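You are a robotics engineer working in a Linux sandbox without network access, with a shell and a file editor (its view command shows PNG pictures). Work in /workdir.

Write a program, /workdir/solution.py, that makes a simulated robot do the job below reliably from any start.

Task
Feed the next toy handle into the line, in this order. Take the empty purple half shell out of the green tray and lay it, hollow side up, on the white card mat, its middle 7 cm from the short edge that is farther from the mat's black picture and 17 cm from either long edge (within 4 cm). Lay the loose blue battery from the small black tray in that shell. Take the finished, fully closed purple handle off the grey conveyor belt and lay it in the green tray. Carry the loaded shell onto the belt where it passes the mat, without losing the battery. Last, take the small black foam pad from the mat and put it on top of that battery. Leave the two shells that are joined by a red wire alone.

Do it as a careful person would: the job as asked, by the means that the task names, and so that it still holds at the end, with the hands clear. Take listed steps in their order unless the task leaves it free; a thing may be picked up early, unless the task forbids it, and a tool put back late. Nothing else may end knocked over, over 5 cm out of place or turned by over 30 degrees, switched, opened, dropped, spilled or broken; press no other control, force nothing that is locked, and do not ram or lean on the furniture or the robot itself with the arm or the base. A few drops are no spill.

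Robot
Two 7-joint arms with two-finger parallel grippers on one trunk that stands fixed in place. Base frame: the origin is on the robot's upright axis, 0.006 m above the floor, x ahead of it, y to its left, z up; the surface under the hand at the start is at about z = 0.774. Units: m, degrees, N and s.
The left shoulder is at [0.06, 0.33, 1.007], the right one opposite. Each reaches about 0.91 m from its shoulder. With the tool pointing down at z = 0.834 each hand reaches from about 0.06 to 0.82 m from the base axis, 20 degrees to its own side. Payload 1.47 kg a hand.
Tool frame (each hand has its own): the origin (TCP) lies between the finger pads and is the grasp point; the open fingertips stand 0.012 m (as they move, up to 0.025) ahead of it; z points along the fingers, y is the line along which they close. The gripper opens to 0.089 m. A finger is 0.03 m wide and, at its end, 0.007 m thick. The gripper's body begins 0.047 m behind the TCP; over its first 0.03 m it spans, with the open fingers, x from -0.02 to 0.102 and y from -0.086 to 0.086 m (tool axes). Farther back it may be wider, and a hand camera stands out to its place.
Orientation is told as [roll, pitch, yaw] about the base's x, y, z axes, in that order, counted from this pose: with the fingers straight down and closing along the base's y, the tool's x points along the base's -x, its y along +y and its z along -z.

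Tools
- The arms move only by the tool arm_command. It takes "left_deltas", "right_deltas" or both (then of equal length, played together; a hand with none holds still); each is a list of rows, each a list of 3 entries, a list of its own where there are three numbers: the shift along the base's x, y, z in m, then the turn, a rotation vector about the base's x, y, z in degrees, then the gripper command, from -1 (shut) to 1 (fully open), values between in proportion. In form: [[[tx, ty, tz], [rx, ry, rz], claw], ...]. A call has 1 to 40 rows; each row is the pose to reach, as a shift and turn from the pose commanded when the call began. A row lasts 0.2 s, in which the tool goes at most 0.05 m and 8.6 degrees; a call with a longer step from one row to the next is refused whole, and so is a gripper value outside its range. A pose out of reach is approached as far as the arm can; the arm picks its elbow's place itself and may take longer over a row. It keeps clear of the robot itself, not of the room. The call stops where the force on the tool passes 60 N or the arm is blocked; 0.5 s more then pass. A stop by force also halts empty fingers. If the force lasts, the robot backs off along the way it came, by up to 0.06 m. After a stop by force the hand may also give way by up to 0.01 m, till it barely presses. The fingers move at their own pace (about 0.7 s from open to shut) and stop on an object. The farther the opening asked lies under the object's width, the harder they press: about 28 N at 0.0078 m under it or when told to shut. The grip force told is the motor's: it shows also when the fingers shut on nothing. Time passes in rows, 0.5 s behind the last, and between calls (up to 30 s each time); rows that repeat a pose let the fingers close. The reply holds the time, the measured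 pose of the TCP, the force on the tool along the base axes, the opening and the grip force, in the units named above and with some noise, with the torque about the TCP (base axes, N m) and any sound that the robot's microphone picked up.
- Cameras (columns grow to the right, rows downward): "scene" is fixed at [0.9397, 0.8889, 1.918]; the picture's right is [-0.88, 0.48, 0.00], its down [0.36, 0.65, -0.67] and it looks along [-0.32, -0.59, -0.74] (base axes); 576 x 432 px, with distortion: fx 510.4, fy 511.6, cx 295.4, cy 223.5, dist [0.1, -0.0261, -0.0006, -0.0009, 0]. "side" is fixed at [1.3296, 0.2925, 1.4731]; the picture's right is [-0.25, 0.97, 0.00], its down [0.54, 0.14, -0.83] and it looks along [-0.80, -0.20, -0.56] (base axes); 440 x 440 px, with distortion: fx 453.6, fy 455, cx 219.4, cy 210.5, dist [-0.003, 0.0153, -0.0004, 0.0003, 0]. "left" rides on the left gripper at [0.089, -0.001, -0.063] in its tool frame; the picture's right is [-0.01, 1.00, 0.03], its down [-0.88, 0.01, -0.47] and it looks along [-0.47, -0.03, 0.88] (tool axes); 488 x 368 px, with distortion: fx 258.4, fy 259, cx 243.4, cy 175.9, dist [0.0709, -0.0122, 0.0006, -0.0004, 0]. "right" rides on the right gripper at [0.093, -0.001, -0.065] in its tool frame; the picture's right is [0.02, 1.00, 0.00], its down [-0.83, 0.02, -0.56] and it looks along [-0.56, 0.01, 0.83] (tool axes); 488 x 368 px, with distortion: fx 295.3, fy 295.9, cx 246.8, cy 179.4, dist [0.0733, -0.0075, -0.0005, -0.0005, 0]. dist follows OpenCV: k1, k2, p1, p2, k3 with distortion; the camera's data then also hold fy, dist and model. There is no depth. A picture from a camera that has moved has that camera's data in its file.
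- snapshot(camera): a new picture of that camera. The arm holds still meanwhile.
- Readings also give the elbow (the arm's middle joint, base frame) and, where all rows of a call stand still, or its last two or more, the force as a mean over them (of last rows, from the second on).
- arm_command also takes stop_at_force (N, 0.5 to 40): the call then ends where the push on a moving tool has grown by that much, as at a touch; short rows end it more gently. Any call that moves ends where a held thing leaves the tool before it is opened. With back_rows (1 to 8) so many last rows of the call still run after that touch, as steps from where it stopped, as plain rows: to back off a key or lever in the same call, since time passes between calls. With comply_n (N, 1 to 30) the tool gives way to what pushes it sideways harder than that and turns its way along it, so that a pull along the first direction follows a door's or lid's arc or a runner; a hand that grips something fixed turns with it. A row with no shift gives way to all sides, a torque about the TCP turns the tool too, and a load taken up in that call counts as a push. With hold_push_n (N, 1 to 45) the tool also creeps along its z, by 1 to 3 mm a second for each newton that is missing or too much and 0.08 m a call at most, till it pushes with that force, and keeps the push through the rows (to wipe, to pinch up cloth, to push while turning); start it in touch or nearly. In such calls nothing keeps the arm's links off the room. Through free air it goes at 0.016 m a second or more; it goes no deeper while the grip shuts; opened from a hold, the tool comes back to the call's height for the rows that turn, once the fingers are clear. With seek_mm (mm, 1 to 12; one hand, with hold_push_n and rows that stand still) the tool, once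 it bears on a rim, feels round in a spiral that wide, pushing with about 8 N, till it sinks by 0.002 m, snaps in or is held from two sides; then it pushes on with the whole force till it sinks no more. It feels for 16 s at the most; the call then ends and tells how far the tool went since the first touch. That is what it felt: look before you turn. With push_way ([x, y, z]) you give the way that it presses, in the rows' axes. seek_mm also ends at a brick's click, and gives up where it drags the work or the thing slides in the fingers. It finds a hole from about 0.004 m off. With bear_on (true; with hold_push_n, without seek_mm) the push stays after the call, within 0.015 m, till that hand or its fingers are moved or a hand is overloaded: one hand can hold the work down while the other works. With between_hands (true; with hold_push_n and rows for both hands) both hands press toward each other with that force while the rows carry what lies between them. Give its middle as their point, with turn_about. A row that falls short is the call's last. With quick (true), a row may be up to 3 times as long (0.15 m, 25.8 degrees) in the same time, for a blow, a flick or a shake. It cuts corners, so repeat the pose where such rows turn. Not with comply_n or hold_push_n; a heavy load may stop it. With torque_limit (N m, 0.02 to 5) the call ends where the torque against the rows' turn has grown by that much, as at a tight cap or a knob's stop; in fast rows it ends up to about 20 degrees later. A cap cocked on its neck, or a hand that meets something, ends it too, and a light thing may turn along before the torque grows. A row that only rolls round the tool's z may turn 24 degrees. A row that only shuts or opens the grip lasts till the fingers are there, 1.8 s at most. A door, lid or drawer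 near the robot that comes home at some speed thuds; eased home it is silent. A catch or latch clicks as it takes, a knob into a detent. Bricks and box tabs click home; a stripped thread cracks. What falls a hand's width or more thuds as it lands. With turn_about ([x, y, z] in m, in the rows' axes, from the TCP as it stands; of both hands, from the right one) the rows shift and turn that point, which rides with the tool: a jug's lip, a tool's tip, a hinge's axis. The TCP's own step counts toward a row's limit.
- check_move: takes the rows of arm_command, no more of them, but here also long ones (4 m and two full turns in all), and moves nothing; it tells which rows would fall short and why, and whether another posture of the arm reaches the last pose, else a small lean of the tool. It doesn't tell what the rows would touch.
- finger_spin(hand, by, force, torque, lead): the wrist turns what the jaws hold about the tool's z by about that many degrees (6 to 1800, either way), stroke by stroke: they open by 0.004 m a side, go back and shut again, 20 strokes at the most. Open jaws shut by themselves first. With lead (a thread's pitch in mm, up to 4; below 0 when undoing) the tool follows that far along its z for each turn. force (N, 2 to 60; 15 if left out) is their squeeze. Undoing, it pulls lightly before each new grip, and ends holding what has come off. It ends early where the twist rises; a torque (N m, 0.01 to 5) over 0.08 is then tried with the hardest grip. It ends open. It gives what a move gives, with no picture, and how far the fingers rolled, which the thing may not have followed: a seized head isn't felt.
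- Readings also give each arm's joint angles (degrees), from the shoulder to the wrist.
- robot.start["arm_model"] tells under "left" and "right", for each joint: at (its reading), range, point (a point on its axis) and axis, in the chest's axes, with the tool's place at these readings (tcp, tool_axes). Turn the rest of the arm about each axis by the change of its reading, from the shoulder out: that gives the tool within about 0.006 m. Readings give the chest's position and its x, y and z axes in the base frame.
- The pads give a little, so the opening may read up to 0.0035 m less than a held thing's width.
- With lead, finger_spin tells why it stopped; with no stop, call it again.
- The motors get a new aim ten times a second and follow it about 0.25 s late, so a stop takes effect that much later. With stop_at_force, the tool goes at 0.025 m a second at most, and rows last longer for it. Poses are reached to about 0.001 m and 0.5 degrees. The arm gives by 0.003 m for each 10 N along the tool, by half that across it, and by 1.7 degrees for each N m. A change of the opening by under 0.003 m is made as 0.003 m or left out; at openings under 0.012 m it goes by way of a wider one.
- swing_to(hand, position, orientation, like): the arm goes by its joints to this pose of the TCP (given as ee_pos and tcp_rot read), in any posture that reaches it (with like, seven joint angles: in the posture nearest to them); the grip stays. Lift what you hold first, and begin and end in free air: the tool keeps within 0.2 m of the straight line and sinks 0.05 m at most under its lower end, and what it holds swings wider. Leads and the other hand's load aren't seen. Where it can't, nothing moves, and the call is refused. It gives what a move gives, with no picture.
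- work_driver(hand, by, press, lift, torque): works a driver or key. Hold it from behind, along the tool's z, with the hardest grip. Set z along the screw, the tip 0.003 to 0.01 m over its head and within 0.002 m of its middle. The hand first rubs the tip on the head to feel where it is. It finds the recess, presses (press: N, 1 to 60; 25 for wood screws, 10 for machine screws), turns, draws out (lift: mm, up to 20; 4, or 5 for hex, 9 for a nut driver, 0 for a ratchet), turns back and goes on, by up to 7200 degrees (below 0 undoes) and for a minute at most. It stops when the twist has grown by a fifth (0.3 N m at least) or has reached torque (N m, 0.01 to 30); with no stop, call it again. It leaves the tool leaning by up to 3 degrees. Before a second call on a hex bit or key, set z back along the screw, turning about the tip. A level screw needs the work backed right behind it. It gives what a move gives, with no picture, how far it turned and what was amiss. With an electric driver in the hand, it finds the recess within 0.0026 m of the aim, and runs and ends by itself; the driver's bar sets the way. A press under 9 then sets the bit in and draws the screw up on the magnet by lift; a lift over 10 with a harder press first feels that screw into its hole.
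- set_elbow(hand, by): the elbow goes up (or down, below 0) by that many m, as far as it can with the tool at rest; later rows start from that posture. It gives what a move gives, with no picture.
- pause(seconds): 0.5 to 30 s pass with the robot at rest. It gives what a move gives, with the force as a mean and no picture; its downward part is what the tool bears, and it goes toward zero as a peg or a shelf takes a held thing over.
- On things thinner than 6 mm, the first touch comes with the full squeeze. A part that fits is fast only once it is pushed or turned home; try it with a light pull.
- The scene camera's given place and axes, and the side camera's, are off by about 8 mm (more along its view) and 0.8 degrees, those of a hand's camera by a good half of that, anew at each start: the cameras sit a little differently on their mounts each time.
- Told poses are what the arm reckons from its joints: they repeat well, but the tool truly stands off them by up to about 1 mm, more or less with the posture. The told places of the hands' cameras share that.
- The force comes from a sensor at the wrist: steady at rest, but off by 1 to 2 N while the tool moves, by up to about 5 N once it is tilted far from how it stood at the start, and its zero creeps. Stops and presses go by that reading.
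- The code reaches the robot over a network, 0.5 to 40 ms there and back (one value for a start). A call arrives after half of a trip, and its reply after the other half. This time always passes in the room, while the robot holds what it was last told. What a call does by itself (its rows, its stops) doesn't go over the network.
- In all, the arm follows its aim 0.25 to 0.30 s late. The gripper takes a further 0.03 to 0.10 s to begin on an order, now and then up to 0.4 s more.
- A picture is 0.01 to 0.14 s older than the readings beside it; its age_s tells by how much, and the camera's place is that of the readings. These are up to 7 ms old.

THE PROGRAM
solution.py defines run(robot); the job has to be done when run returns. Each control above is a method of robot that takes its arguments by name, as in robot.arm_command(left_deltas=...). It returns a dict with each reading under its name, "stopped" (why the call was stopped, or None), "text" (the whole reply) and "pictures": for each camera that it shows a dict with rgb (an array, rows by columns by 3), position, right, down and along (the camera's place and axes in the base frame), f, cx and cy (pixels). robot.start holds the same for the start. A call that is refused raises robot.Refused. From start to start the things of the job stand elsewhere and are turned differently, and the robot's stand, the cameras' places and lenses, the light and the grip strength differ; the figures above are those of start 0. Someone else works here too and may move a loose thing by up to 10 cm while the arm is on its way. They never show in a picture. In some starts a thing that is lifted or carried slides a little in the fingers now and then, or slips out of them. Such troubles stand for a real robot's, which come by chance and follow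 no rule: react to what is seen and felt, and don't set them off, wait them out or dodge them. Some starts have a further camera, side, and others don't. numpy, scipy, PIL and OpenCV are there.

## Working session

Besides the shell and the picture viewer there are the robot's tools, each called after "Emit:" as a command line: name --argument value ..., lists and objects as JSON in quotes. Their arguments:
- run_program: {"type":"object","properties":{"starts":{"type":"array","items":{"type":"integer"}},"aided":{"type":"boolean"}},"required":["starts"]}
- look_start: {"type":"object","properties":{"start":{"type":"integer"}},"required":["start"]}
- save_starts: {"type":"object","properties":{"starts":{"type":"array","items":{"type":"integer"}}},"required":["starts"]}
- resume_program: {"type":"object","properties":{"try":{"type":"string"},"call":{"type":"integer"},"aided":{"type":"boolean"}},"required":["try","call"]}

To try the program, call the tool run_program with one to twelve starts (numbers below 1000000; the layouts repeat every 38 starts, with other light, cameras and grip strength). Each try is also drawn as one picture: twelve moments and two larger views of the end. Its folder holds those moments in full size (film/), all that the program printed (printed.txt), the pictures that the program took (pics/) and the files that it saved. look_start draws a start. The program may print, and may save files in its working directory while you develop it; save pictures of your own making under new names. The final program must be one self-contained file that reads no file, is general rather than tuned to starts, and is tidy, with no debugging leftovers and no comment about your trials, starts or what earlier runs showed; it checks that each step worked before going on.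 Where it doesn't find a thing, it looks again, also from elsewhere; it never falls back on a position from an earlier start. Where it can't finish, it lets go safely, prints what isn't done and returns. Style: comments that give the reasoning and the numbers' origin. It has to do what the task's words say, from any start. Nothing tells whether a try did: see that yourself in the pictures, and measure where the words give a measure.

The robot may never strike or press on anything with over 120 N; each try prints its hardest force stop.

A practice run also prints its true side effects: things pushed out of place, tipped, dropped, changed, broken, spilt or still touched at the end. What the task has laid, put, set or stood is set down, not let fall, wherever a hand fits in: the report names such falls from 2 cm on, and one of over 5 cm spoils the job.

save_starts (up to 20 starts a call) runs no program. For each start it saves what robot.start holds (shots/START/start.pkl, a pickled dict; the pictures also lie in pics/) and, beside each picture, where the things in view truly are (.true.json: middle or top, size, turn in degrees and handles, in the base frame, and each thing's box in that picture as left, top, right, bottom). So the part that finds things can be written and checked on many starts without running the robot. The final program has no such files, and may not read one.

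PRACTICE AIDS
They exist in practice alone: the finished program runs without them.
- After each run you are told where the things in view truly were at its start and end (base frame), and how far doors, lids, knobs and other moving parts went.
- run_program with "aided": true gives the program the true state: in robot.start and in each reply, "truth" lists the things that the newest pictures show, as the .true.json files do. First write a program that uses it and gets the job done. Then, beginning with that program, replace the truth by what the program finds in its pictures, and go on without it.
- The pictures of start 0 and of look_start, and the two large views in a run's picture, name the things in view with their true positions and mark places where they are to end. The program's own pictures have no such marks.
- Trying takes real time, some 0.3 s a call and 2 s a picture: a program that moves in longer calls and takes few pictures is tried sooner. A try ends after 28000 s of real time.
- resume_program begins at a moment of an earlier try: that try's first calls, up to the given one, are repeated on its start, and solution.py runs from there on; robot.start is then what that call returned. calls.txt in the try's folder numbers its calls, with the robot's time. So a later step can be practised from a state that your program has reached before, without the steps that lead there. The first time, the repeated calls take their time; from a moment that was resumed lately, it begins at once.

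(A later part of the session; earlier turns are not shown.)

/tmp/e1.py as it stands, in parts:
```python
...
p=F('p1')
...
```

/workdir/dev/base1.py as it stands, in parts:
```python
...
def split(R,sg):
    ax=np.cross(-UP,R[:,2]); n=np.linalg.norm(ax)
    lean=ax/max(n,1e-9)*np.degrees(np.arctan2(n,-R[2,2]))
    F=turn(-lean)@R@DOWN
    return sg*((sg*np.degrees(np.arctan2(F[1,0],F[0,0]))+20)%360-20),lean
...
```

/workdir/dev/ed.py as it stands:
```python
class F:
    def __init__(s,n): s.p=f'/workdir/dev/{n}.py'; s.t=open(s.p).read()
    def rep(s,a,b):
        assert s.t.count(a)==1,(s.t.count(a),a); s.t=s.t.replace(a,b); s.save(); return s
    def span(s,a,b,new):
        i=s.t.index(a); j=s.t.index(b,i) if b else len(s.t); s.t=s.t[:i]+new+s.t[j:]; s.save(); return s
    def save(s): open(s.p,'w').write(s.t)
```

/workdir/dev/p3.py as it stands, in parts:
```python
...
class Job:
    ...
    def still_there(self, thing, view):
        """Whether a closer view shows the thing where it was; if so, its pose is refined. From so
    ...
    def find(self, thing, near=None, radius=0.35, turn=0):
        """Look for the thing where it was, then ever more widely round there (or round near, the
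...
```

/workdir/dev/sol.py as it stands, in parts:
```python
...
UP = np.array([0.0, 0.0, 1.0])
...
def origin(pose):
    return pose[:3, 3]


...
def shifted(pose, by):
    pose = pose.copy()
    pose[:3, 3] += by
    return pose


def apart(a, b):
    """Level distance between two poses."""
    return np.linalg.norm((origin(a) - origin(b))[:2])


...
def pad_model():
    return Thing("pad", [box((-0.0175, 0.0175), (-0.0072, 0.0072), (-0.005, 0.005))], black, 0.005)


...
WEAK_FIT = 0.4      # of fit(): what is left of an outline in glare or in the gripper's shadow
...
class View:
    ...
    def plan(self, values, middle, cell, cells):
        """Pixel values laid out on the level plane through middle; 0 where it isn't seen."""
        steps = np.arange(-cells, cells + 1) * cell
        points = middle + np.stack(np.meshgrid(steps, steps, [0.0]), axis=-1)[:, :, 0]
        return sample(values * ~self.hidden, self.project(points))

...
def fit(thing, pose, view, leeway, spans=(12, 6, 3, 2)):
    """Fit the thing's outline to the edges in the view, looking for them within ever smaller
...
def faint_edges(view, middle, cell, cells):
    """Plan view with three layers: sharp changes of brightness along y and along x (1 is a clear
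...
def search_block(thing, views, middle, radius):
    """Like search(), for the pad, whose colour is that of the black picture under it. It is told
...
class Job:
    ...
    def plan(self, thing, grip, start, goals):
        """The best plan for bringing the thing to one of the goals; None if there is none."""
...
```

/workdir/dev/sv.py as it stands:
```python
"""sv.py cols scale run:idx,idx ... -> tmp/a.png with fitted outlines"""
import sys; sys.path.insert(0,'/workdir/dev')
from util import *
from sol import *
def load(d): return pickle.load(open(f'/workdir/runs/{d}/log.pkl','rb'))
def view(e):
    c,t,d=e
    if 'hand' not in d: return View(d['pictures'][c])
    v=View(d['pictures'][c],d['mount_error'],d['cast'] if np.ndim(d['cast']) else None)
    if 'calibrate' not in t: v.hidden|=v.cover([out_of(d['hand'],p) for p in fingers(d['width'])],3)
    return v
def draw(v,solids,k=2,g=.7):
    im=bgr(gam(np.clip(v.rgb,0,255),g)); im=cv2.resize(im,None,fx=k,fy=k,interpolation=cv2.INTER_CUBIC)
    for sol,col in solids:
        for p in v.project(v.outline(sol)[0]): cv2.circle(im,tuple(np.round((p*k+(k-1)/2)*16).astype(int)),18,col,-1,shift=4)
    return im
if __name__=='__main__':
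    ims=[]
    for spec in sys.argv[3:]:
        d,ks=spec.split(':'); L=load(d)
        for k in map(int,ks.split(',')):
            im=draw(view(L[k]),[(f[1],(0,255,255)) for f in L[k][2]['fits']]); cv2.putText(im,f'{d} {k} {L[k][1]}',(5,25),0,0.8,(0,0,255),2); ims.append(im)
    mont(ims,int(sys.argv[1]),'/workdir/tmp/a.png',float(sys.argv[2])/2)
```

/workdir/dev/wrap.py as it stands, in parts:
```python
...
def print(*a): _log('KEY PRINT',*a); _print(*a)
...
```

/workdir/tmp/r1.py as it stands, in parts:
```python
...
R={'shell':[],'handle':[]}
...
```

```bash
cd /workdir && cat > tmp/r2.py <<'EOF'
import glob,re,numpy as np
A=[]
for f in sorted(glob.glob('/workdir/runs/0[23][0-9]_*/log.txt')):
    if int(f.split('/')[3][:3])<24: continue
    for l in open(f):
        if l.startswith('    block 2'):
            v=[float(x) for x in re.findall(r'(\d\.\d\d) \[',l)]+[.15,.15]; A.append((v[0],v[1],f.split('/')[3][-4:]))
A.sort(); print(len(A),' '.join('%.2f/%.2f@%s'%a for a in A if .2<a[0]<.5)); print(sorted(a[1] for a in A)[-8:])
EOF
python3 tmp/r2.py; grep -A1 -e '^snap 3[0-3]' runs/032_start3827/log.txt | grep -e snap -e block; python3 dev/sv.py 2 1.3 032_start3827:31,33
```

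```text
80 0.21/0.16@3836 0.21/0.19@3836 0.22/0.19@3836 0.23/0.18@3836 0.26/0.19@3836 0.27/0.17@3836 0.27/0.17@3836 0.28/0.17@3836 0.29/0.19@3836 0.30/0.18@3836 0.31/0.17@3836 0.31/0.18@3836 0.32/0.17@3836 0.32/0.20@3836 0.33/0.16@3836 0.33/0.18@3836 0.34/0.19@3811 0.35/0.18@3836 0.35/0.20@3830 0.36/0.20@3836 0.36/0.21@3836 0.36/0.24@3834 0.36/0.27@3804 0.37/0.17@3836 0.37/0.18@3836 0.38/0.20@3836 0.39/0.19@3836 0.41/0.17@3836 0.41/0.19@3827 0.41/0.23@3832 0.45/0.25@3831 0.45/0.26@3809 0.47/0.19@3835 0.47/0.22@3831 0.47/0.22@3836 0.47/0.23@3823 0.47/0.26@3832 0.49/0.19@3836
[0.25, 0.25, 0.25, 0.26, 0.26, 0.26, 0.27, 0.28]
snap 30 left pad_to_battery/find/wide_views/look
    block 1 0.44 [0.505 0.34 ] 0.32 [0.419 0.296] 0.26 [0.511 0.293]
snap 31 left pad_to_battery/find/look
snap 32 left pad_to_battery/find/spot_pad/look
    block 2 0.41 [0.505 0.34 ] 0.19 [0.413 0.362] 0.19 [0.511 0.294]
snap 33 left pad_to_battery/bring/take/hover
    block 1 0.26 [0.504 0.339] 0.26 [0.517 0.303] 0.24 [0.495 0.302]
```

View /workdir/tmp/a.png

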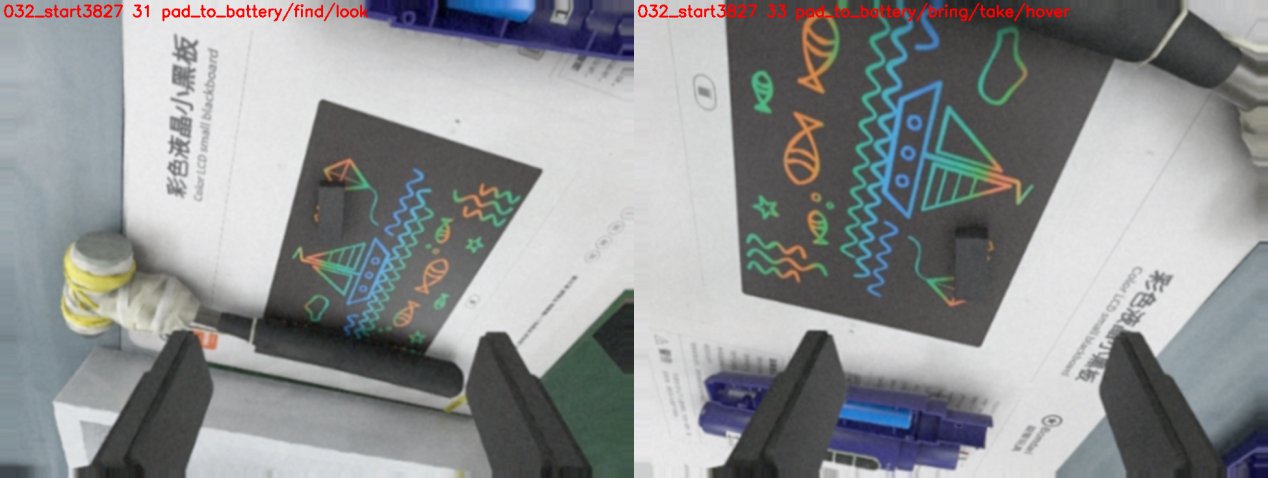

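```bash
cd /workdir && for r in 024_start3811 024_start3804 034_start3830 035_start3834; do grep -h 'block 2' runs/$r/log.txt | cut -c12-60 | tr '\n' ';'; echo; done; grep -h 'block 2' runs/036_start3836/log.txt | cut -c12-32 | sort | tr -s ' \n' ' '; cd dev; python3 - <<'EOF'
from ed import F
F('p1').rep('''        self.pose = None

    def solid''','''        self.doubted = None     # the pose at which a close view last failed to show it
        self.pose = None

    def solid''').rep(".min() > 0.07",".min() > 0.06")
F('p3').span('''    def still_there(self''','''    def find(self''','''    def still_there(self, thing, view):
        """Whether a closer view shows the thing where it was; if so, its pose is refined. From so
        near, the camera sees well across the thing but not along it."""
        if thing is self.pad:
            seen = any(match > 0.2 and apart(pose, thing.pose) < 0.008
                       for match, pose in search_block(thing, [view], origin(thing.pose), 0.005))
        else:
            leeway = (0.0004, 0.002, 0.0003, 2, 0.2, 0.5)
            pose, share = fit(thing, thing.pose, view, leeway, (8, 4, 3))
            seen = share > WEAK_FIT
            thing.pose = pose if seen else thing.pose
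        # Glare may spoil this view every time; finding the thing there once more overrules it.
        seen = seen or (thing.doubted is not None and apart(thing.pose, thing.doubted) < 0.004)
        thing.doubted = None if seen else thing.pose
        return seen

''').rep('''the pad matches by over 0.45 and printed
        look-alikes by under 0.3."""''','''the pad matches by 0.4 or more and
        printed look-alikes by under 0.3."""''').rep('''        if match > 0.35:
            self.pad.pose = pose
        return match > 0.35
''','''        seen = match > 0.32
        if seen:
            self.pad.pose = pose
        return seen
''').rep("shifted(tips, 0.025 * UP)","shifted(tips, 0.035 * UP)").rep("shifted(tips, -0.02 * UP)","shifted(tips, -0.03 * UP)")
EOF
./mk wrap; awk 'length>100{print FILENAME":"FNR}' p?.py
```

```text
 0.34 [0.413 0.375] 0.19 [0.426 0.332] 0.16 [0.40;
 0.36 [0.412 0.306] 0.27 [0.423 0.259] 0.19 [0.42;
 0.35 [0.388 0.42 ] 0.20 [0.403 0.379]; 0.68 [0.575 0.349] 0.18 [0.418 0.38 ] 0.15 [0.54;
 0.53 [0.42  0.372] 0.21 [0.434 0.33 ] 0.17 [0.40; 0.36 [0.419 0.372] 0.24 [0.437 0.33 ] 0.20 [0.42; 0.74 [0.494 0.349] 0.23 [0.422 0.384] 0.22 [0.44;
 0.17 [0.197 0.229] 0 0.17 [0.365 0.307] 0 0.17 [0.365 0.313] 0 0.19 [0.195 0.273] 0 0.20 [0.371 0.312] 0 0.21 [0.195 0.234] 0 0.21 [0.34 0.498] 0 0.22 [0.195 0.23 ] 0 0.23 [0.452 0.317] 0 0.26 [0.34 0.498] 0 0.27 [0.34 0.499] 0 0.27 [0.341 0.497] 0 0.28 [0.339 0.498] 0 0.29 [0.34 0.498] 0 0.30 [0.341 0.498] 0 0.31 [0.34 0.498] 0 0.31 [0.34 0.498] 0 0.32 [0.34 0.498] 0 0.32 [0.444 0.359] 0 0.33 [0.34 0.498] 0 0.33 [0.34 0.498] 0 0.35 [0.34 0.499] 0 0.36 [0.4 0.498] 0 0.36 [0.443 0.359] 0 0.37 [0.34 0.497] 0 0.37 [0.34 0.497] 0 0.38 [0.399 0.438] 0 0.39 [0.399 0.498] 0 0.41 [0.399 0.438] 0 0.47 [0.402 0.274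] 0 0.49 [0.259 0.348] 0 0.53 [0.399 0.294] 0 0.54 [0.443 0.36 ] 0 1282 dev/sol.py
p2.py:221
```

```bash
cd /workdir && cat > tmp/pb.py <<'EOF'
"""pad benchmark: collects pairs and hover views"""
import sys,glob; sys.path.insert(0,'/workdir/dev')
from sv import *
import sol
cv2.setNumThreads(1)
def collect():
    C=[]
    for d in sorted(glob.glob('/workdir/runs/0[1-9][0-9]_*')):
        d=d.split('/')[-1]
        if int(d[:3])<17 or not glob.glob(f'/workdir/runs/{d}/log.pkl'): continue
        L=load(d); n=0
        for k,(c,tag,x) in enumerate(L[:-1]):
            if 'spot_pad' in tag and L[k+1][1].endswith('hover') and L[k+1][2]['poses']['pad'] is not None and n<5:
                n+=1; strip=lambda e:(e[0],e[1],{q:e[2][q] for q in('pictures','hand','mount_error','cast','width')})
                C.append((f'{d[:3]}_{d[9:]}:{k}',[strip(e) for e in L[k-1:k+2]],L[k+1][2]['poses']['pad'],x['level']))
    pickle.dump(C,open('/workdir/tmp/pads.pkl','wb')); print(len(C))
def one(c):
    name,E,P,level=c; V=[view(e) for e in E]; pad=pad_model(); mid=np.r_[origin(P)[:2],level+.005]
    if origin(P)[2]<level+.004: mid[2]=origin(P)[2]
    out=[]
    for vs,r in((V[:2],.11),(V[2:],.04)):
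        f=sol.search_block(pad,vs,mid,r)
        out+=[max([m for m,p in f if apart(p,P)<.005],default=0),max([m for m,p in f if apart(p,P)>=.005],default=0)]
    return (*out,name)
def bench():
    from multiprocessing import Pool
    with Pool(2) as p: R=p.map(one,pickle.load(open('/workdir/tmp/pads.pkl','rb')))
    for i,n in((0,'pair'),(2,'hover')):
        R.sort(key=lambda r:r[i]); print(n,'med %.2f/%.2f'%(np.median([r[i] for r in R]),np.median([r[i+1] for r in R])),*['%.2f/%.2f@%s'%(r[i],r[i+1],r[4]) for r in R[:6]],'false max',*['%.2f'%v for v in sorted(r[i+1] for r in R)[-3:]],'ratio',*['%.2f'%v for v in sorted(r[i]/max(r[i+1],.01) for r in R)[:4]])
if __name__=='__main__': collect(); bench()
EOF
time python3 tmp/pb.py; cat > tmp/pb2.py <<'EOF'
from pb import *
C={c[0]:c for c in pickle.load(open('/workdir/tmp/pads.pkl','rb'))}
rows=[]
for n in C:
    if not any(n.startswith(p) for p in('024_3811','024_3804','032_3827')) and n not in([k for k in C if k.startswith('034_3830')][0],): continue
    _,E,P,level=C[n]; row=[]
    for e in E:
        v=view(e); top=origin(P)+.005*UP; f=faint_edges(v,top,.001,30); l=v.plan(v.light,top,.001,30); l=np.clip((l-l[27:34,27:34].mean())/.5+.5,0,1)
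        row+=[np.dstack([l]*3),np.dstack([f[...,2]*.6,np.clip(np.hypot(f[...,0],f[...,1]),0,1),np.clip(np.hypot(f[...,0],f[...,1]),0,1)])]
    rows.append(np.hstack(row))
cv2.imwrite('/workdir/tmp/a.png',cv2.resize((np.vstack(rows)*255).astype(np.uint8),None,fx=3.2,fy=3.2,interpolation=cv2.INTER_NEAREST))
EOF
cd tmp; python3 pb2.py
```

```text
65
pair med 0.60/0.22 0.00/0.46@035_3832:44 0.00/0.64@035_3833:46 0.00/0.54@035_3834:43 0.00/0.65@035_3835:44 0.34/0.19@024_3811:34 0.35/0.24@035_3834:47 false max 0.54 0.64 0.65 ratio 0.00 0.00 0.00 0.00
hover med 0.48/0.30 0.00/0.58@035_3832:44 0.00/0.46@035_3833:46 0.00/0.53@035_3834:43 0.00/0.34@035_3835:44 0.00/0.26@034_3830:40 0.00/0.29@024_3809:30 false max 0.46 0.53 0.58 ratio 0.00 0.00 0.00 0.00
real	0m18.974s
user	0m33.131s
sys	0m0.725s
```

View /workdir/tmp/a.png

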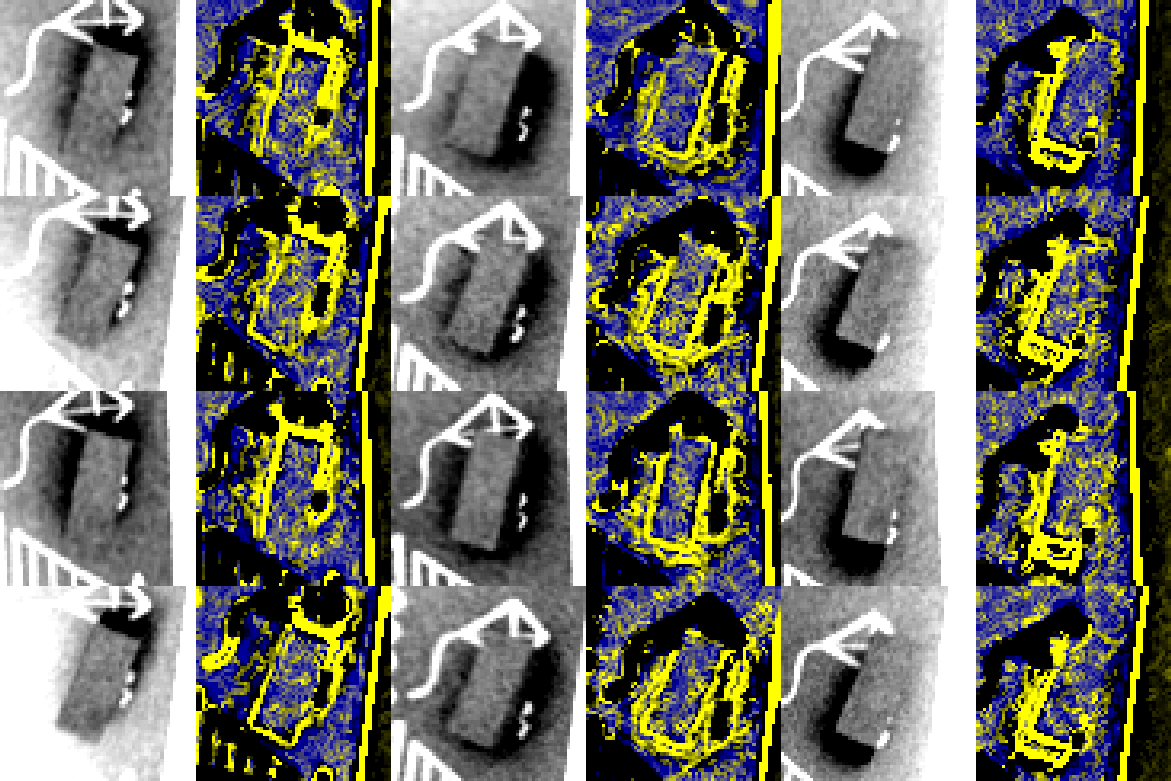

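```bash
cd /workdir/tmp && cat > pb3.py <<'EOF'
from pb import *
C=[c for c in pickle.load(open('/workdir/tmp/pads.pkl','rb')) if c[0] not in('035_3832:44','035_3833:46','035_3834:43','035_3835:44')]; pickle.dump(C,open('/workdir/tmp/pads.pkl','wb'))
def mk(mode,a,b):
  def faint_edges(view, middle, cell, cells):
    light = cv2.GaussianBlur(view.plan(view.light, middle, cell, cells), (0, 0), 0.6)
    grey = view.plan(np.hypot(view.blue, view.red) < 0.3, middle, cell, cells)
    slope = np.array(np.gradient(light))
    sharp = np.array(np.gradient(light - cv2.GaussianBlur(light, (0, 0), 2)))
    real = cv2.erode(grey, np.ones((3, 3))) * ((sharp * slope).sum(0) > (slope ** 2).sum(0) / 4)
    sharp *= real * np.minimum(1, np.hypot(*slope) / (np.hypot(*sharp) + 1e-6))
    s=np.hypot(*slope); dk=(light<-.6)*grey
    if mode==0: plain=np.clip(a-s/b,0,1)
    if mode==1: g=np.percentile(s[dk>.9],25); plain=np.clip(1-(s-a*g)/b,0,1)
    if mode==2: plain=np.clip(1.5-np.hypot(*np.gradient(cv2.GaussianBlur(light,(0,0),a)))/b,0,1)
    return np.dstack([*sharp / 0.03, plain*dk]).astype(np.float32)
  return faint_edges
for m in[(0,1.5,.02),(0,2,.02),(1,2,.02),(1,2.5,.015),(2,.8,.02)]:
    print(m); sol.faint_edges=mk(*m); bench()
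EOF
python3 pb3.py | sed 's/@0.._/@/g'
```

```text
(0, 1.5, 0.02)
pair med 0.61/0.22 0.34/0.19@3811:34 0.35/0.24@3834:47 0.35/0.20@3830:40 0.36/0.29@3804:32 0.37/0.21@3836:51 0.41/0.17@3836:69 false max 0.26 0.26 0.29 ratio 1.25 1.46 1.72 1.75
hover med 0.49/0.30 0.00/0.26@3830:40 0.00/0.29@3809:30 0.26/0.30@3811:34 0.26/0.28@2006:32 0.26/0.29@3827:32 0.30/0.33@3804:32 false max 0.36 0.38 0.39 ratio 0.00 0.00 0.85 0.89
(0, 2, 0.02)
pair med 0.71/0.26 0.42/0.27@3834:47 0.54/0.22@3808:30 0.57/0.35@3804:32 0.58/0.27@3830:40 0.60/0.22@1002:47 0.60/0.32@3836:51 false max 0.31 0.32 0.35 ratio 1.53 1.63 1.90 2.03
hover med 0.59/0.36 0.38/0.38@3830:40 0.41/0.43@3804:32 0.42/0.39@2006:32 0.44/0.37@3809:30 0.45/0.40@1003:31 0.46/0.41@3811:34 false max 0.41 0.41 0.43 ratio 0.94 1.00 1.08 1.12
(1, 2, 0.02)
pair med 0.72/0.25 0.42/0.28@3834:47 0.54/0.22@3808:30 0.60/0.22@1002:47 0.60/0.22@1004:29 0.61/0.35@3804:32 0.61/0.22@3807:32 false max 0.32 0.33 0.35 ratio 1.54 1.72 1.96 2.07
hover med 0.54/0.34 0.39/0.41@3804:32 0.39/0.38@3830:40 0.41/0.36@3809:30 0.42/0.39@2006:32 0.42/0.38@1003:31 0.43/0.33@1001:29 false max 0.41 0.42 0.42 ratio 0.95 1.02 1.08 1.11
(1, 2.5, 0.015)
pair med 0.72/0.26 0.43/0.28@3834:47 0.54/0.22@3808:30 0.60/0.22@1002:47 0.61/0.23@1004:29 0.61/0.25@3807:32 0.62/0.37@3804:32 false max 0.34 0.34 0.37 ratio 1.55 1.68 1.97 2.03
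hover med 0.57/0.35 0.41/0.43@3804:32 0.42/0.39@3830:40 0.44/0.40@2006:32 0.45/0.39@1003:31 0.45/0.31@3808:30 0.45/0.32@2011:31 false max 0.43 0.43 0.46 ratio 0.94 1.07 1.11 1.14
(2, 0.8, 0.02)
pair med 0.67/0.23 0.40/0.26@3834:47 0.50/0.20@3808:30 0.50/0.31@3804:32 0.53/0.25@3830:40 0.53/0.25@3832:48 0.55/0.26@3836:51 false max 0.29 0.31 0.31 ratio 1.53 1.63 1.97 2.08
hover med 0.53/0.32 0.00/0.37@3830:40 0.35/0.36@3809:30 0.39/0.35@2006:32 0.40/0.40@3811:34 0.40/0.40@3804:32 0.41/0.34@1003:31 false max 0.39 0.40 0.40 ratio 0.00 0.97 0.99 1.02
```

```bash
cd /workdir/dev && python3 - <<'EOF'
from ed import F
F('p1').rep('''    # From one millimetre to the next, brightness changes by under 1 % within a face and by 3 %
    # or more across an edge.
    plain = np.clip(1.5 - np''','''    # From one millimetre to the next, brightness changes by 3 % or more across an edge; within a
    # face, a camera's grain makes up to 2 %.
    plain = np.clip(2 - np''')
F('p3').rep('''by 0.4 or more and
        printed look-alikes by under 0.3."""''','''by 0.5 or more and
        printed look-alikes by 0.35 at most."""''').rep("match > 0.32","match > 0.4").rep("match > 0.2 and","match > 0.25 and")
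F('p2').rep('''        seen, share = max((fit(tips, start, view, leeway, (28, 16, 8, 4, 2, 2)) for start in starts),
                          key=lambda one: one[1])
''','''        fits = [fit(tips, start, view, leeway, (28, 16, 8, 4, 2, 2)) for start in starts]
        seen, share = max(fits, key=lambda one: one[1])
''')
EOF
./mk wrap; awk 'length>100{print FILENAME":"FNR}' p?.py
```

```text
1282 dev/sol.py
```

Emit:
run_program --starts '[7600,7602,7622,7624,7626,7628,7629,7630,7631,7632,7635,7637]'

```text
start 7600: the program ran to its end; ended at 284 s after 185 calls; force stops 0; side effects: none; picture: runs/037_start7600/film.png
truly, at the start (base frame, m): spare back shell middle [0.321, -0.379, 0.784], turned 101.0 degrees; card mat top [0.434, 0.244, 0.776], turned -93.0 degrees; spare battery middle [0.401, -0.065, 0.783], turned 76.0 degrees; finished handle number eleven middle [0.767, 0.064, 0.79], turned -61.0 degrees; shell tray top [0.324, -0.318, 0.776], turned 101.0 degrees; conveyor belt top [0.754, 0.171, 0.773], turned -95.0 degrees; foam pad middle [0.485, 0.333, 0.781]; start button middle [0.402, -0.457, 0.842], slid to -0.0 (shut 0.0, open 0.004); stop button middle [0.399, -0.497, 0.842], slid to -0.0 (shut 0.0, open 0.004); toy handle number one power button middle [0.454, 0.169, 0.799], slid to -0.0 (shut 0.0, open 0.001); toy handle number one mode button middle [0.439, 0.169, 0.798], slid to -0.0 (shut 0.0, open 0.001); toy handle number one plus button middle [0.426, 0.169, 0.797], slid to -0.0 (shut 0.0, open 0.001); toy handle number one minus button middle [0.413, 0.169, 0.797], slid to -0.0 (shut 0.0, open 0.001); front shell middle [0.432, 0.169, 0.787], turned -90.0 degrees; reset button middle [0.447, -0.536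, 0.842], slid to -0.0 (shut 0.0, open 0.004); battery lead middle [0.41, 0.191, 0.786]
truly, at the end (base frame, m): spare back shell middle [0.735, 0.28, 0.781], turned 177.0 degrees; card mat top [0.434, 0.244, 0.776], turned -93.0 degrees; spare battery middle [0.735, 0.267, 0.782], turned 177.0 degrees; finished handle number eleven middle [0.328, -0.319, 0.793], turned -79.0 degrees; shell tray top [0.324, -0.32, 0.776], turned 102.0 degrees; conveyor belt top [0.754, 0.171, 0.773], turned -95.0 degrees; foam pad middle [0.736, 0.264, 0.795]; main switch middle [0.386, -0.651, 0.847], turned to 45.0 degrees (shut -45.0, open 45.0); direction switch middle [0.39, -0.601, 0.847], turned to -30.0 degrees (shut -30.0, open 30.0); emergency stop knob middle [0.437, -0.651, 0.857], slid to 0.0 (shut 0.0, open 0.008); speed dial middle [0.394, -0.552, 0.847], turned to 0.0 degrees (shut -90.0, open 90.0); crumpled wad of tape middle [0.328, 0.525, 0.827], turned -23.0 degrees; stop button middle [0.399, -0.497, 0.842], slid to -0.0 (shut 0.0, open 0.004); reset button middle [0.447, -0.536, 0.842], slid to -0.0 (shut 0.0, open 0.004); start button middle [0.402, -0.457, 0.842], slid to -0.0 (shut 0.0, open 0.004); round parts dish middle [0.482, 0.756, 0.832], turned -95.0 degrees
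truly, parts that move: start button slides from 0 (shut) to 4 (open) mm: -0 at the start, -0 to -0 on the way, -0 at the end; stop button slides from 0 (shut) to 4 (open) mm: -0 at the start, -0 to -0 on the way, -0 at the end; toy handle number one power button slides from 0 (shut) to 1 (open) mm: -0 at the start, -0 to -0 on the way, -0 at the end; toy handle number one mode button slides from 0 (shut) to 1 (open) mm: -0 at the start, -0 to -0 on the way, -0 at the end; toy handle number one plus button slides from 0 (shut) to 1 (open) mm: -0 at the start, -0 to -0 on the way, -0 at the end; toy handle number one minus button slides from 0 (shut) to 1 (open) mm: -0 at the start, -0 to -0 on the way, -0 at the end; reset button slides from 0 (shut) to 4 (open) mm: -0 at the start, -0 to -0 on the way, -0 at the end; speed dial turns from -90 (shut) to 90 (open) degrees: 0 at the start, 0 to 0 on the way, 0 at the end
All steps are done.

start 7602: the program ran to its end; ended at 373 s after 247 calls; force stops 0; side effects: none; picture: runs/037_start7602/film.png
truly, at the start (base frame, m): spare back shell middle [0.422, -0.211, 0.795], turned -87.0 degrees; card mat top [0.382, 0.271, 0.787], turned -86.0 degrees; spare battery middle [0.409, -0.038, 0.794], turned -117.0 degrees; finished handle number eleven middle [0.723, 0.138, 0.801], turned -46.0 degrees; shell tray top [0.411, -0.271, 0.787], turned -87.0 degrees; conveyor belt top [0.709, 0.237, 0.784], turned -88.0 degrees; foam pad middle [0.422, 0.365, 0.792]; toy handle number one power button middle [0.412, 0.199, 0.81], slid to -0.0 (shut 0.0, open 0.001); toy handle number one mode button middle [0.397, 0.197, 0.809], slid to -0.0 (shut 0.0, open 0.001); toy handle number one plus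 button middle [0.384, 0.195, 0.808], slid to -0.0 (shut 0.0, open 0.001); toy handle number one minus button middle [0.37, 0.194, 0.808], slid to -0.0 (shut 0.0, open 0.001); front shell middle [0.39, 0.196, 0.798], turned -83.0 degrees; battery middle [0.403, 0.243, 0.798], turned -79.0 degrees; battery lead middle [0.365, 0.216, 0.797]; toy handle number one middle [0.391, 0.24, 0.794], turned -79.0 degrees; wire tool rest middle [0.449, -0.123, 0.812], turned -83.0 degrees
truly, at the end (base frame, m): spare back shell middle [0.707, 0.243, 0.792], turned 4.0 degrees; card mat top [0.382, 0.271, 0.787], turned -86.0 degrees; spare battery middle [0.706, 0.253, 0.794], turned 4.0 degrees; finished handle number eleven middle [0.415, -0.272, 0.804], turned -87.0 degrees; shell tray top [0.411, -0.271, 0.787], turned -87.0 degrees; conveyor belt top [0.709, 0.237, 0.784], turned -88.0 degrees; foam pad middle [0.704, 0.258, 0.806]; crumpled wad of tape middle [0.243, 0.537, 0.838], turned -16.0 degrees; main switch middle [0.443, -0.623, 0.858], turned to 45.0 degrees (shut -45.0, open 45.0); direction switch middle [0.441, -0.573, 0.858], turned to -30.0 degrees (shut -30.0, open 30.0); round parts dish middle [0.368, 0.785, 0.843], turned -88.0 degrees; foam tray middle [0.376, 0.663, 0.811], turned -85.0 degrees; speed dial middle [0.439, -0.524, 0.858], turned to 0.0 degrees (shut -90.0, open 90.0); stop button middle [0.437, -0.469, 0.853], slid to -0.0 (shut 0.0, open 0.004); reset button middle [0.489, -0.502, 0.853], slid to -0.0 (shut 0.0, open 0.004); start button middle [0.436, -0.429, 0.853], slid to -0.0 (shut 0.0, open 0.004)
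truly, parts that move: toy handle number one power button slides from 0 (shut) to 1 (open) mm: -0 at the start, -0 to -0 on the way, -0 at the end; toy handle number one mode button slides from 0 (shut) to 1 (open) mm: -0 at the start, -0 to -0 on the way, -0 at the end; toy handle number one plus button slides from 0 (shut) to 1 (open) mm: -0 at the start, -0 to -0 on the way, -0 at the end; toy handle number one minus button slides from 0 (shut) to 1 (open) mm: -0 at the start, -0 to -0 on the way, -0 at the end; start button slides from 0 (shut) to 4 (open) mm: -0 at the start, -0 to -0 on the way, -0 at the end; stop button slides from 0 (shut) to 4 (open) mm: -0 at the start, -0 to -0 on the way, -0 at the end; reset button slides from 0 (shut) to 4 (open) mm: -0 at the start, -0 to -0 on the way, -0 at the end; speed dial turns from -90 (shut) to 90 (open) degrees: 0 at the start, 0 to 0 on the way, 0 at the end
All steps are done.

start 7622: the program ran to its end; ended at 289 s after 186 calls; force stops 0; side effects: none; picture: runs/037_start7622/film.png
truly, at the start (base frame, m): spare back shell middle [0.342, -0.359, 0.789], turned 172.0 degrees; card mat top [0.394, 0.249, 0.781], turned -87.0 degrees; spare battery middle [0.414, -0.045, 0.789], turned -95.0 degrees; finished handle number eleven middle [0.754, 0.113, 0.796], turned -75.0 degrees; shell tray top [0.286, -0.337, 0.782], turned 172.0 degrees; conveyor belt top [0.721, 0.211, 0.779], turned -89.0 degrees; foam pad middle [0.436, 0.343, 0.787]; toy handle number one power button middle [0.423, 0.177, 0.804], slid to -0.0 (shut 0.0, open 0.001); toy handle number one mode button middle [0.408, 0.176, 0.804], slid to -0.0 (shut 0.0, open 0.001); toy handle number one plus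 button middle [0.394, 0.174, 0.803], slid to -0.0 (shut 0.0, open 0.001); toy handle number one minus button middle [0.381, 0.173, 0.802], slid to -0.0 (shut 0.0, open 0.001); front shell middle [0.401, 0.175, 0.793], turned -84.0 degrees; battery lead middle [0.377, 0.195, 0.791]; battery middle [0.414, 0.221, 0.793], turned -80.0 degrees; toy handle number one middle [0.403, 0.219, 0.789], turned -80.0 degrees; small parts tray middle [0.434, -0.06, 0.789], turned -87.0 degrees
truly, at the end (base frame, m): spare back shell middle [0.717, 0.217, 0.786], turned -177.0 degrees; card mat top [0.394, 0.249, 0.781], turned -87.0 degrees; spare battery middle [0.717, 0.207, 0.788], turned -177.0 degrees; finished handle number eleven middle [0.285, -0.34, 0.799], turned 172.0 degrees; shell tray top [0.286, -0.337, 0.782], turned 172.0 degrees; conveyor belt top [0.721, 0.211, 0.779], turned -89.0 degrees; foam pad middle [0.719, 0.2, 0.801]; crumpled wad of tape middle [0.259, 0.518, 0.833], turned -17.0 degrees; main switch middle [0.441, -0.646, 0.853], turned to 45.0 degrees (shut -45.0, open 45.0); direction switch middle [0.44, -0.596, 0.853], turned to -30.0 degrees (shut -30.0, open 30.0); round parts dish middle [0.388, 0.764, 0.838], turned -89.0 degrees; speed dial middle [0.439, -0.546, 0.853], turned to 0.0 degrees (shut -90.0, open 90.0); foam tray middle [0.394, 0.642, 0.805], turned -86.0 degrees; emergency stop knob middle [0.492, -0.639, 0.863], slid to 0.0 (shut 0.0, open 0.008); stop button middle [0.438, -0.491, 0.847], slid to -0.0 (shut 0.0, open 0.004); flat strip of tape middle [0.262, 0.49, 0.782], turned -104.0 degrees
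truly, parts that move: toy handle number one power button slides from 0 (shut) to 1 (open) mm: -0 at the start, -0 to -0 on the way, -0 at the end; toy handle number one mode button slides from 0 (shut) to 1 (open) mm: -0 at the start, -0 to -0 on the way, -0 at the end; toy handle number one plus button slides from 0 (shut) to 1 (open) mm: -0 at the start, -0 to -0 on the way, -0 at the end; toy handle number one minus button slides from 0 (shut) to 1 (open) mm: -0 at the start, -0 to -0 on the way, -0 at the end; start button slides from 0 (shut) to 4 (open) mm: -0 at the start, -0 to -0 on the way, -0 at the end; stop button slides from 0 (shut) to 4 (open) mm: -0 at the start, -0 to -0 on the way, -0 at the end; reset button slides from 0 (shut) to 4 (open) mm: -0 at the start, -0 to -0 on the way, -0 at the end; main switch turns from -45 (shut) to 45 (open) degrees: 45 at the start, 45 to 45 on the way, 45 at the end
All steps are done.

start 7624: the program ran to its end; ended at 300 s after 186 calls; force stops 0; side effects: none; picture: runs/037_start7624/film.png
truly, at the start (base frame, m): spare back shell middle [0.302, -0.276, 0.796], turned -91.0 degrees; card mat top [0.367, 0.225, 0.788], turned -89.0 degrees; spare battery middle [0.356, -0.081, 0.796], turned 73.0 degrees; finished handle number eleven middle [0.713, 0.079, 0.803], turned -50.0 degrees; shell tray top [0.286, -0.334, 0.789], turned -91.0 degrees; conveyor belt top [0.691, 0.172, 0.786], turned -91.0 degrees; foam pad middle [0.413, 0.317, 0.794]; toy handle number one power button middle [0.392, 0.152, 0.811], slid to -0.0 (shut 0.0, open 0.001); toy handle number one mode button middle [0.377, 0.151, 0.811], slid to -0.0 (shut 0.0, open 0.001); toy handle number one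 plus button middle [0.364, 0.15, 0.81], slid to -0.0 (shut 0.0, open 0.001); toy handle number one minus button middle [0.351, 0.149, 0.81], slid to -0.0 (shut 0.0, open 0.001); front shell middle [0.37, 0.15, 0.8], turned -86.0 degrees; battery middle [0.386, 0.196, 0.8], turned -82.0 degrees; toy handle number one middle [0.374, 0.194, 0.796], turned -82.0 degrees; wire tool rest middle [0.391, -0.184, 0.814], turned -103.0 degrees; battery lead middle [0.347, 0.172, 0.798]
truly, at the end (base frame, m): spare back shell middle [0.69, 0.177, 0.793], turned 0.0 degrees; card mat top [0.367, 0.225, 0.788], turned -89.0 degrees; spare battery middle [0.691, 0.187, 0.795], turned 0.0 degrees; finished handle number eleven middle [0.305, -0.335, 0.806], turned -91.0 degrees; shell tray top [0.286, -0.334, 0.789], turned -91.0 degrees; conveyor belt top [0.691, 0.172, 0.786], turned -91.0 degrees; foam pad middle [0.688, 0.192, 0.808]; main switch middle [0.375, -0.671, 0.86], turned to 45.0 degrees (shut -45.0, open 45.0); direction switch middle [0.376, -0.621, 0.86], turned to -30.0 degrees (shut -30.0, open 30.0); speed dial middle [0.377, -0.571, 0.86], turned to 0.0 degrees (shut -90.0, open 90.0); emergency stop knob middle [0.426, -0.667, 0.87], slid to 0.0 (shut 0.0, open 0.008); round parts dish middle [0.383, 0.739, 0.845], turned -91.0 degrees; stop button middle [0.378, -0.516, 0.854], slid to -0.0 (shut 0.0, open 0.004); crumpled wad of tape middle [0.244, 0.5, 0.84], turned -19.0 degrees; reset button middle [0.428, -0.552, 0.854], slid to -0.0 (shut 0.0, open 0.004); foam tray middle [0.384, 0.617, 0.812], turned -88.0 degrees
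truly, parts that move: toy handle number one power button slides from 0 (shut) to 1 (open) mm: -0 at the start, -0 to -0 on the way, -0 at the end; toy handle number one mode button slides from 0 (shut) to 1 (open) mm: -0 at the start, -0 to -0 on the way, -0 at the end; toy handle number one plus button slides from 0 (shut) to 1 (open) mm: -0 at the start, -0 to -0 on the way, -0 at the end; toy handle number one minus button slides from 0 (shut) to 1 (open) mm: -0 at the start, -0 to -0 on the way, -0 at the end; start button slides from 0 (shut) to 4 (open) mm: -0 at the start, -0 to -0 on the way, -0 at the end; stop button slides from 0 (shut) to 4 (open) mm: -0 at the start, -0 to -0 on the way, -0 at the end; reset button slides from 0 (shut) to 4 (open) mm: -0 at the start, -0 to -0 on the way, -0 at the end; main switch turns from -45 (shut) to 45 (open) degrees: 45 at the start, 45 to 45 on the way, 45 at the end
All steps are done.

start 7626: the program ran to its end; ended at 281 s after 182 calls; force stops 0; side effects: none; picture: runs/037_start7626/film.png
truly, at the start (base frame, m): spare back shell middle [0.246, -0.314, 0.782], turned -14.0 degrees; card mat top [0.46, 0.245, 0.774], turned -94.0 degrees; spare battery middle [0.426, -0.058, 0.781], turned 91.0 degrees; finished handle number eleven middle [0.807, 0.067, 0.788], turned -75.0 degrees; shell tray top [0.299, -0.342, 0.774], turned -14.0 degrees; conveyor belt top [0.78, 0.168, 0.771], turned -96.0 degrees; foam pad middle [0.513, 0.334, 0.779]; toy handle number one plus button middle [0.451, 0.171, 0.795], slid to -0.0 (shut 0.0, open 0.001); toy handle number one minus button middle [0.438, 0.171, 0.795], slid to -0.0 (shut 0.0, open 0.001); toy handle number one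 mode button middle [0.465, 0.17, 0.796], slid to -0.0 (shut 0.0, open 0.001); toy handle number one power button middle [0.48, 0.17, 0.797], slid to -0.0 (shut 0.0, open 0.001); front shell middle [0.458, 0.17, 0.785], turned -91.0 degrees; battery lead middle [0.436, 0.193, 0.784]; battery middle [0.477, 0.215, 0.785], turned -87.0 degrees; toy handle number one middle [0.465, 0.214, 0.781], turned -87.0 degrees; wire tool rest middle [0.463, -0.156, 0.799], turned -95.0 degrees
truly, at the end (base frame, m): spare back shell middle [0.731, 0.227, 0.779], turned -4.0 degrees; card mat top [0.461, 0.245, 0.774], turned -94.0 degrees; spare battery middle [0.731, 0.237, 0.78], turned -4.0 degrees; finished handle number eleven middle [0.298, -0.348, 0.791], turned 167.0 degrees; shell tray top [0.299, -0.342, 0.774], turned -14.0 degrees; conveyor belt top [0.78, 0.168, 0.771], turned -96.0 degrees; foam pad middle [0.729, 0.241, 0.793]; main switch middle [0.401, -0.649, 0.845], turned to 45.0 degrees (shut -45.0, open 45.0); direction switch middle [0.406, -0.599, 0.845], turned to -30.0 degrees (shut -30.0, open 30.0); speed dial middle [0.411, -0.549, 0.845], turned to 0.0 degrees (shut -90.0, open 90.0); crumpled wad of tape middle [0.358, 0.528, 0.825], turned -24.0 degrees; stop button middle [0.416, -0.495, 0.84], slid to -0.0 (shut 0.0, open 0.004); reset button middle [0.463, -0.534, 0.84], slid to -0.0 (shut 0.0, open 0.004); start button middle [0.42, -0.455, 0.84], slid to -0.0 (shut 0.0, open 0.004); flat strip of tape middle [0.357, 0.5, 0.774], turned -111.0 degrees; round parts dish middle [0.515, 0.757, 0.83], turned -96.0 degrees
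truly, parts that move: toy handle number one plus button slides from 0 (shut) to 1 (open) mm: -0 at the start, -0 to -0 on the way, -0 at the end; toy handle number one minus button slides from 0 (shut) to 1 (open) mm: -0 at the start, -0 to -0 on the way, -0 at the end; toy handle number one mode button slides from 0 (shut) to 1 (open) mm: -0 at the start, -0 to -0 on the way, -0 at the end; toy handle number one power button slides from 0 (shut) to 1 (open) mm: -0 at the start, -0 to -0 on the way, -0 at the end; start button slides from 0 (shut) to 4 (open) mm: -0 at the start, -0 to -0 on the way, -0 at the end; stop button slides from 0 (shut) to 4 (open) mm: -0 at the start, -0 to -0 on the way, -0 at the end; reset button slides from 0 (shut) to 4 (open) mm: -0 at the start, -0 to -0 on the way, -0 at the end; main switch turns from -45 (shut) to 45 (open) degrees: 45 at the start, 45 to 45 on the way, 45 at the end
All steps are done.

start 7628: the program ran to its end; ended at 276 s after 177 calls; force stops 0; side effects: none; picture: runs/037_start7628/film.png
truly, at the start (base frame, m): spare back shell middle [0.336, -0.394, 0.796], turned 85.0 degrees; card mat top [0.428, 0.203, 0.788], turned -95.0 degrees; spare battery middle [0.383, -0.114, 0.795], turned 114.0 degrees; finished handle number eleven middle [0.761, 0.015, 0.802], turned -72.0 degrees; shell tray top [0.355, -0.337, 0.788], turned 85.0 degrees; conveyor belt top [0.745, 0.118, 0.785], turned -97.0 degrees; foam pad middle [0.482, 0.29, 0.793]; toy handle number one power button middle [0.446, 0.127, 0.811], slid to -0.0 (shut 0.0, open 0.001); toy handle number one mode button middle [0.43, 0.128, 0.81], slid to -0.0 (shut 0.0, open 0.001); toy handle number one plus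 button middle [0.417, 0.128, 0.809], slid to -0.0 (shut 0.0, open 0.001); toy handle number one minus button middle [0.404, 0.129, 0.809], slid to -0.0 (shut 0.0, open 0.001); front shell middle [0.423, 0.128, 0.799], turned -92.0 degrees; battery lead middle [0.402, 0.151, 0.798]; battery middle [0.443, 0.172, 0.799], turned -88.0 degrees; toy handle number one middle [0.431, 0.171, 0.795], turned -88.0 degrees; small parts tray middle [0.415, -0.114, 0.795], turned -88.0 degrees
truly, at the end (base frame, m): spare back shell middle [0.718, 0.176, 0.793], turned -5.0 degrees; card mat top [0.428, 0.203, 0.788], turned -95.0 degrees; spare battery middle [0.719, 0.186, 0.795], turned -5.0 degrees; finished handle number eleven middle [0.359, -0.339, 0.805], turned -95.0 degrees; shell tray top [0.355, -0.338, 0.788], turned 85.0 degrees; conveyor belt top [0.745, 0.118, 0.785], turned -97.0 degrees; foam pad middle [0.716, 0.19, 0.807]; direction switch middle [0.353, -0.64, 0.859], turned to -30.0 degrees (shut -30.0, open 30.0); main switch middle [0.347, -0.69, 0.859], turned to 45.0 degrees (shut -45.0, open 45.0); speed dial middle [0.359, -0.591, 0.859], turned to 0.0 degrees (shut -90.0, open 90.0); emergency stop knob middle [0.398, -0.691, 0.87], slid to 0.0 (shut 0.0, open 0.008); stop button middle [0.366, -0.536, 0.854], slid to -0.0 (shut 0.0, open 0.004); reset button middle [0.412, -0.577, 0.854], slid to -0.0 (shut 0.0, open 0.004); start button middle [0.37, -0.496, 0.854], slid to -0.0 (shut 0.0, open 0.004); crumpled wad of tape middle [0.332, 0.488, 0.839], turned -25.0 degrees; round parts dish middle [0.494, 0.712, 0.844], turned -97.0 degrees
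truly, parts that move: toy handle number one power button slides from 0 (shut) to 1 (open) mm: -0 at the start, -0 to -0 on the way, -0 at the end; toy handle number one mode button slides from 0 (shut) to 1 (open) mm: -0 at the start, -0 to -0 on the way, -0 at the end; toy handle number one plus button slides from 0 (shut) to 1 (open) mm: -0 at the start, -0 to -0 on the way, -0 at the end; toy handle number one minus button slides from 0 (shut) to 1 (open) mm: -0 at the start, -0 to -0 on the way, -0 at the end; start button slides from 0 (shut) to 4 (open) mm: -0 at the start, -0 to -0 on the way, -0 at the end; stop button slides from 0 (shut) to 4 (open) mm: -0 at the start, -0 to -0 on the way, -0 at the end; reset button slides from 0 (shut) to 4 (open) mm: -0 at the start, -0 to -0 on the way, -0 at the end; direction switch turns from -30 (shut) to 30 (open) degrees: -30 at the start, -30 to -30 on the way, -30 at the end
All steps are done.

start 7629: the program ran to its end; ended at 291 s after 184 calls; force stops 0; side effects: none; picture: runs/037_start7629/film.png
truly, at the start (base frame, m): spare back shell middle [0.466, -0.231, 0.791], turned -77.0 degrees; card mat top [0.386, 0.265, 0.783], turned -86.0 degrees; spare battery middle [0.407, -0.039, 0.791], turned 108.0 degrees; finished handle number eleven middle [0.749, 0.143, 0.798], turned -48.0 degrees; shell tray top [0.465, -0.291, 0.784], turned -77.0 degrees; conveyor belt top [0.714, 0.234, 0.781], turned -88.0 degrees; foam pad middle [0.426, 0.36, 0.789]; wire tool rest middle [0.457, -0.133, 0.809], turned -77.0 degrees; toy handle number one minus button middle [0.375, 0.188, 0.805], slid to -0.0 (shut 0.0, open 0.001); toy handle number one plus button middle [0.388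, 0.19, 0.805], slid to -0.0 (shut 0.0, open 0.001); toy handle number one mode button middle [0.401, 0.192, 0.806], slid to -0.0 (shut 0.0, open 0.001); toy handle number one power button middle [0.416, 0.194, 0.806], slid to -0.0 (shut 0.0, open 0.001); front shell middle [0.394, 0.191, 0.795], turned -83.0 degrees; battery lead middle [0.37, 0.211, 0.793]; small parts tray middle [0.422, -0.048, 0.791], turned -91.0 degrees; battery middle [0.407, 0.237, 0.795], turned -79.0 degrees
truly, at the end (base frame, m): spare back shell middle [0.712, 0.24, 0.788], turned 5.0 degrees; card mat top [0.386, 0.265, 0.783], turned -86.0 degrees; spare battery middle [0.711, 0.25, 0.79], turned 5.0 degrees; finished handle number eleven middle [0.455, -0.296, 0.801], turned -105.0 degrees; shell tray top [0.465, -0.291, 0.784], turned -77.0 degrees; conveyor belt top [0.714, 0.234, 0.781], turned -88.0 degrees; foam pad middle [0.708, 0.254, 0.803]; crumpled wad of tape middle [0.246, 0.531, 0.835], turned -16.0 degrees; main switch middle [0.452, -0.628, 0.855], turned to 45.0 degrees (shut -45.0, open 45.0); round parts dish middle [0.369, 0.779, 0.84], turned -88.0 degrees; direction switch middle [0.45, -0.578, 0.855], turned to -30.0 degrees (shut -30.0, open 30.0); foam tray middle [0.378, 0.657, 0.807], turned -84.0 degrees; speed dial middle [0.448, -0.528, 0.855], turned to 0.0 degrees (shut -90.0, open 90.0); emergency stop knob middle [0.503, -0.621, 0.865], slid to 0.0 (shut 0.0, open 0.008); flat strip of tape middle [0.249, 0.503, 0.784], turned -103.0 degrees; stop button middle [0.445, -0.474, 0.849], slid to -0.0 (shut 0.0, open 0.004)
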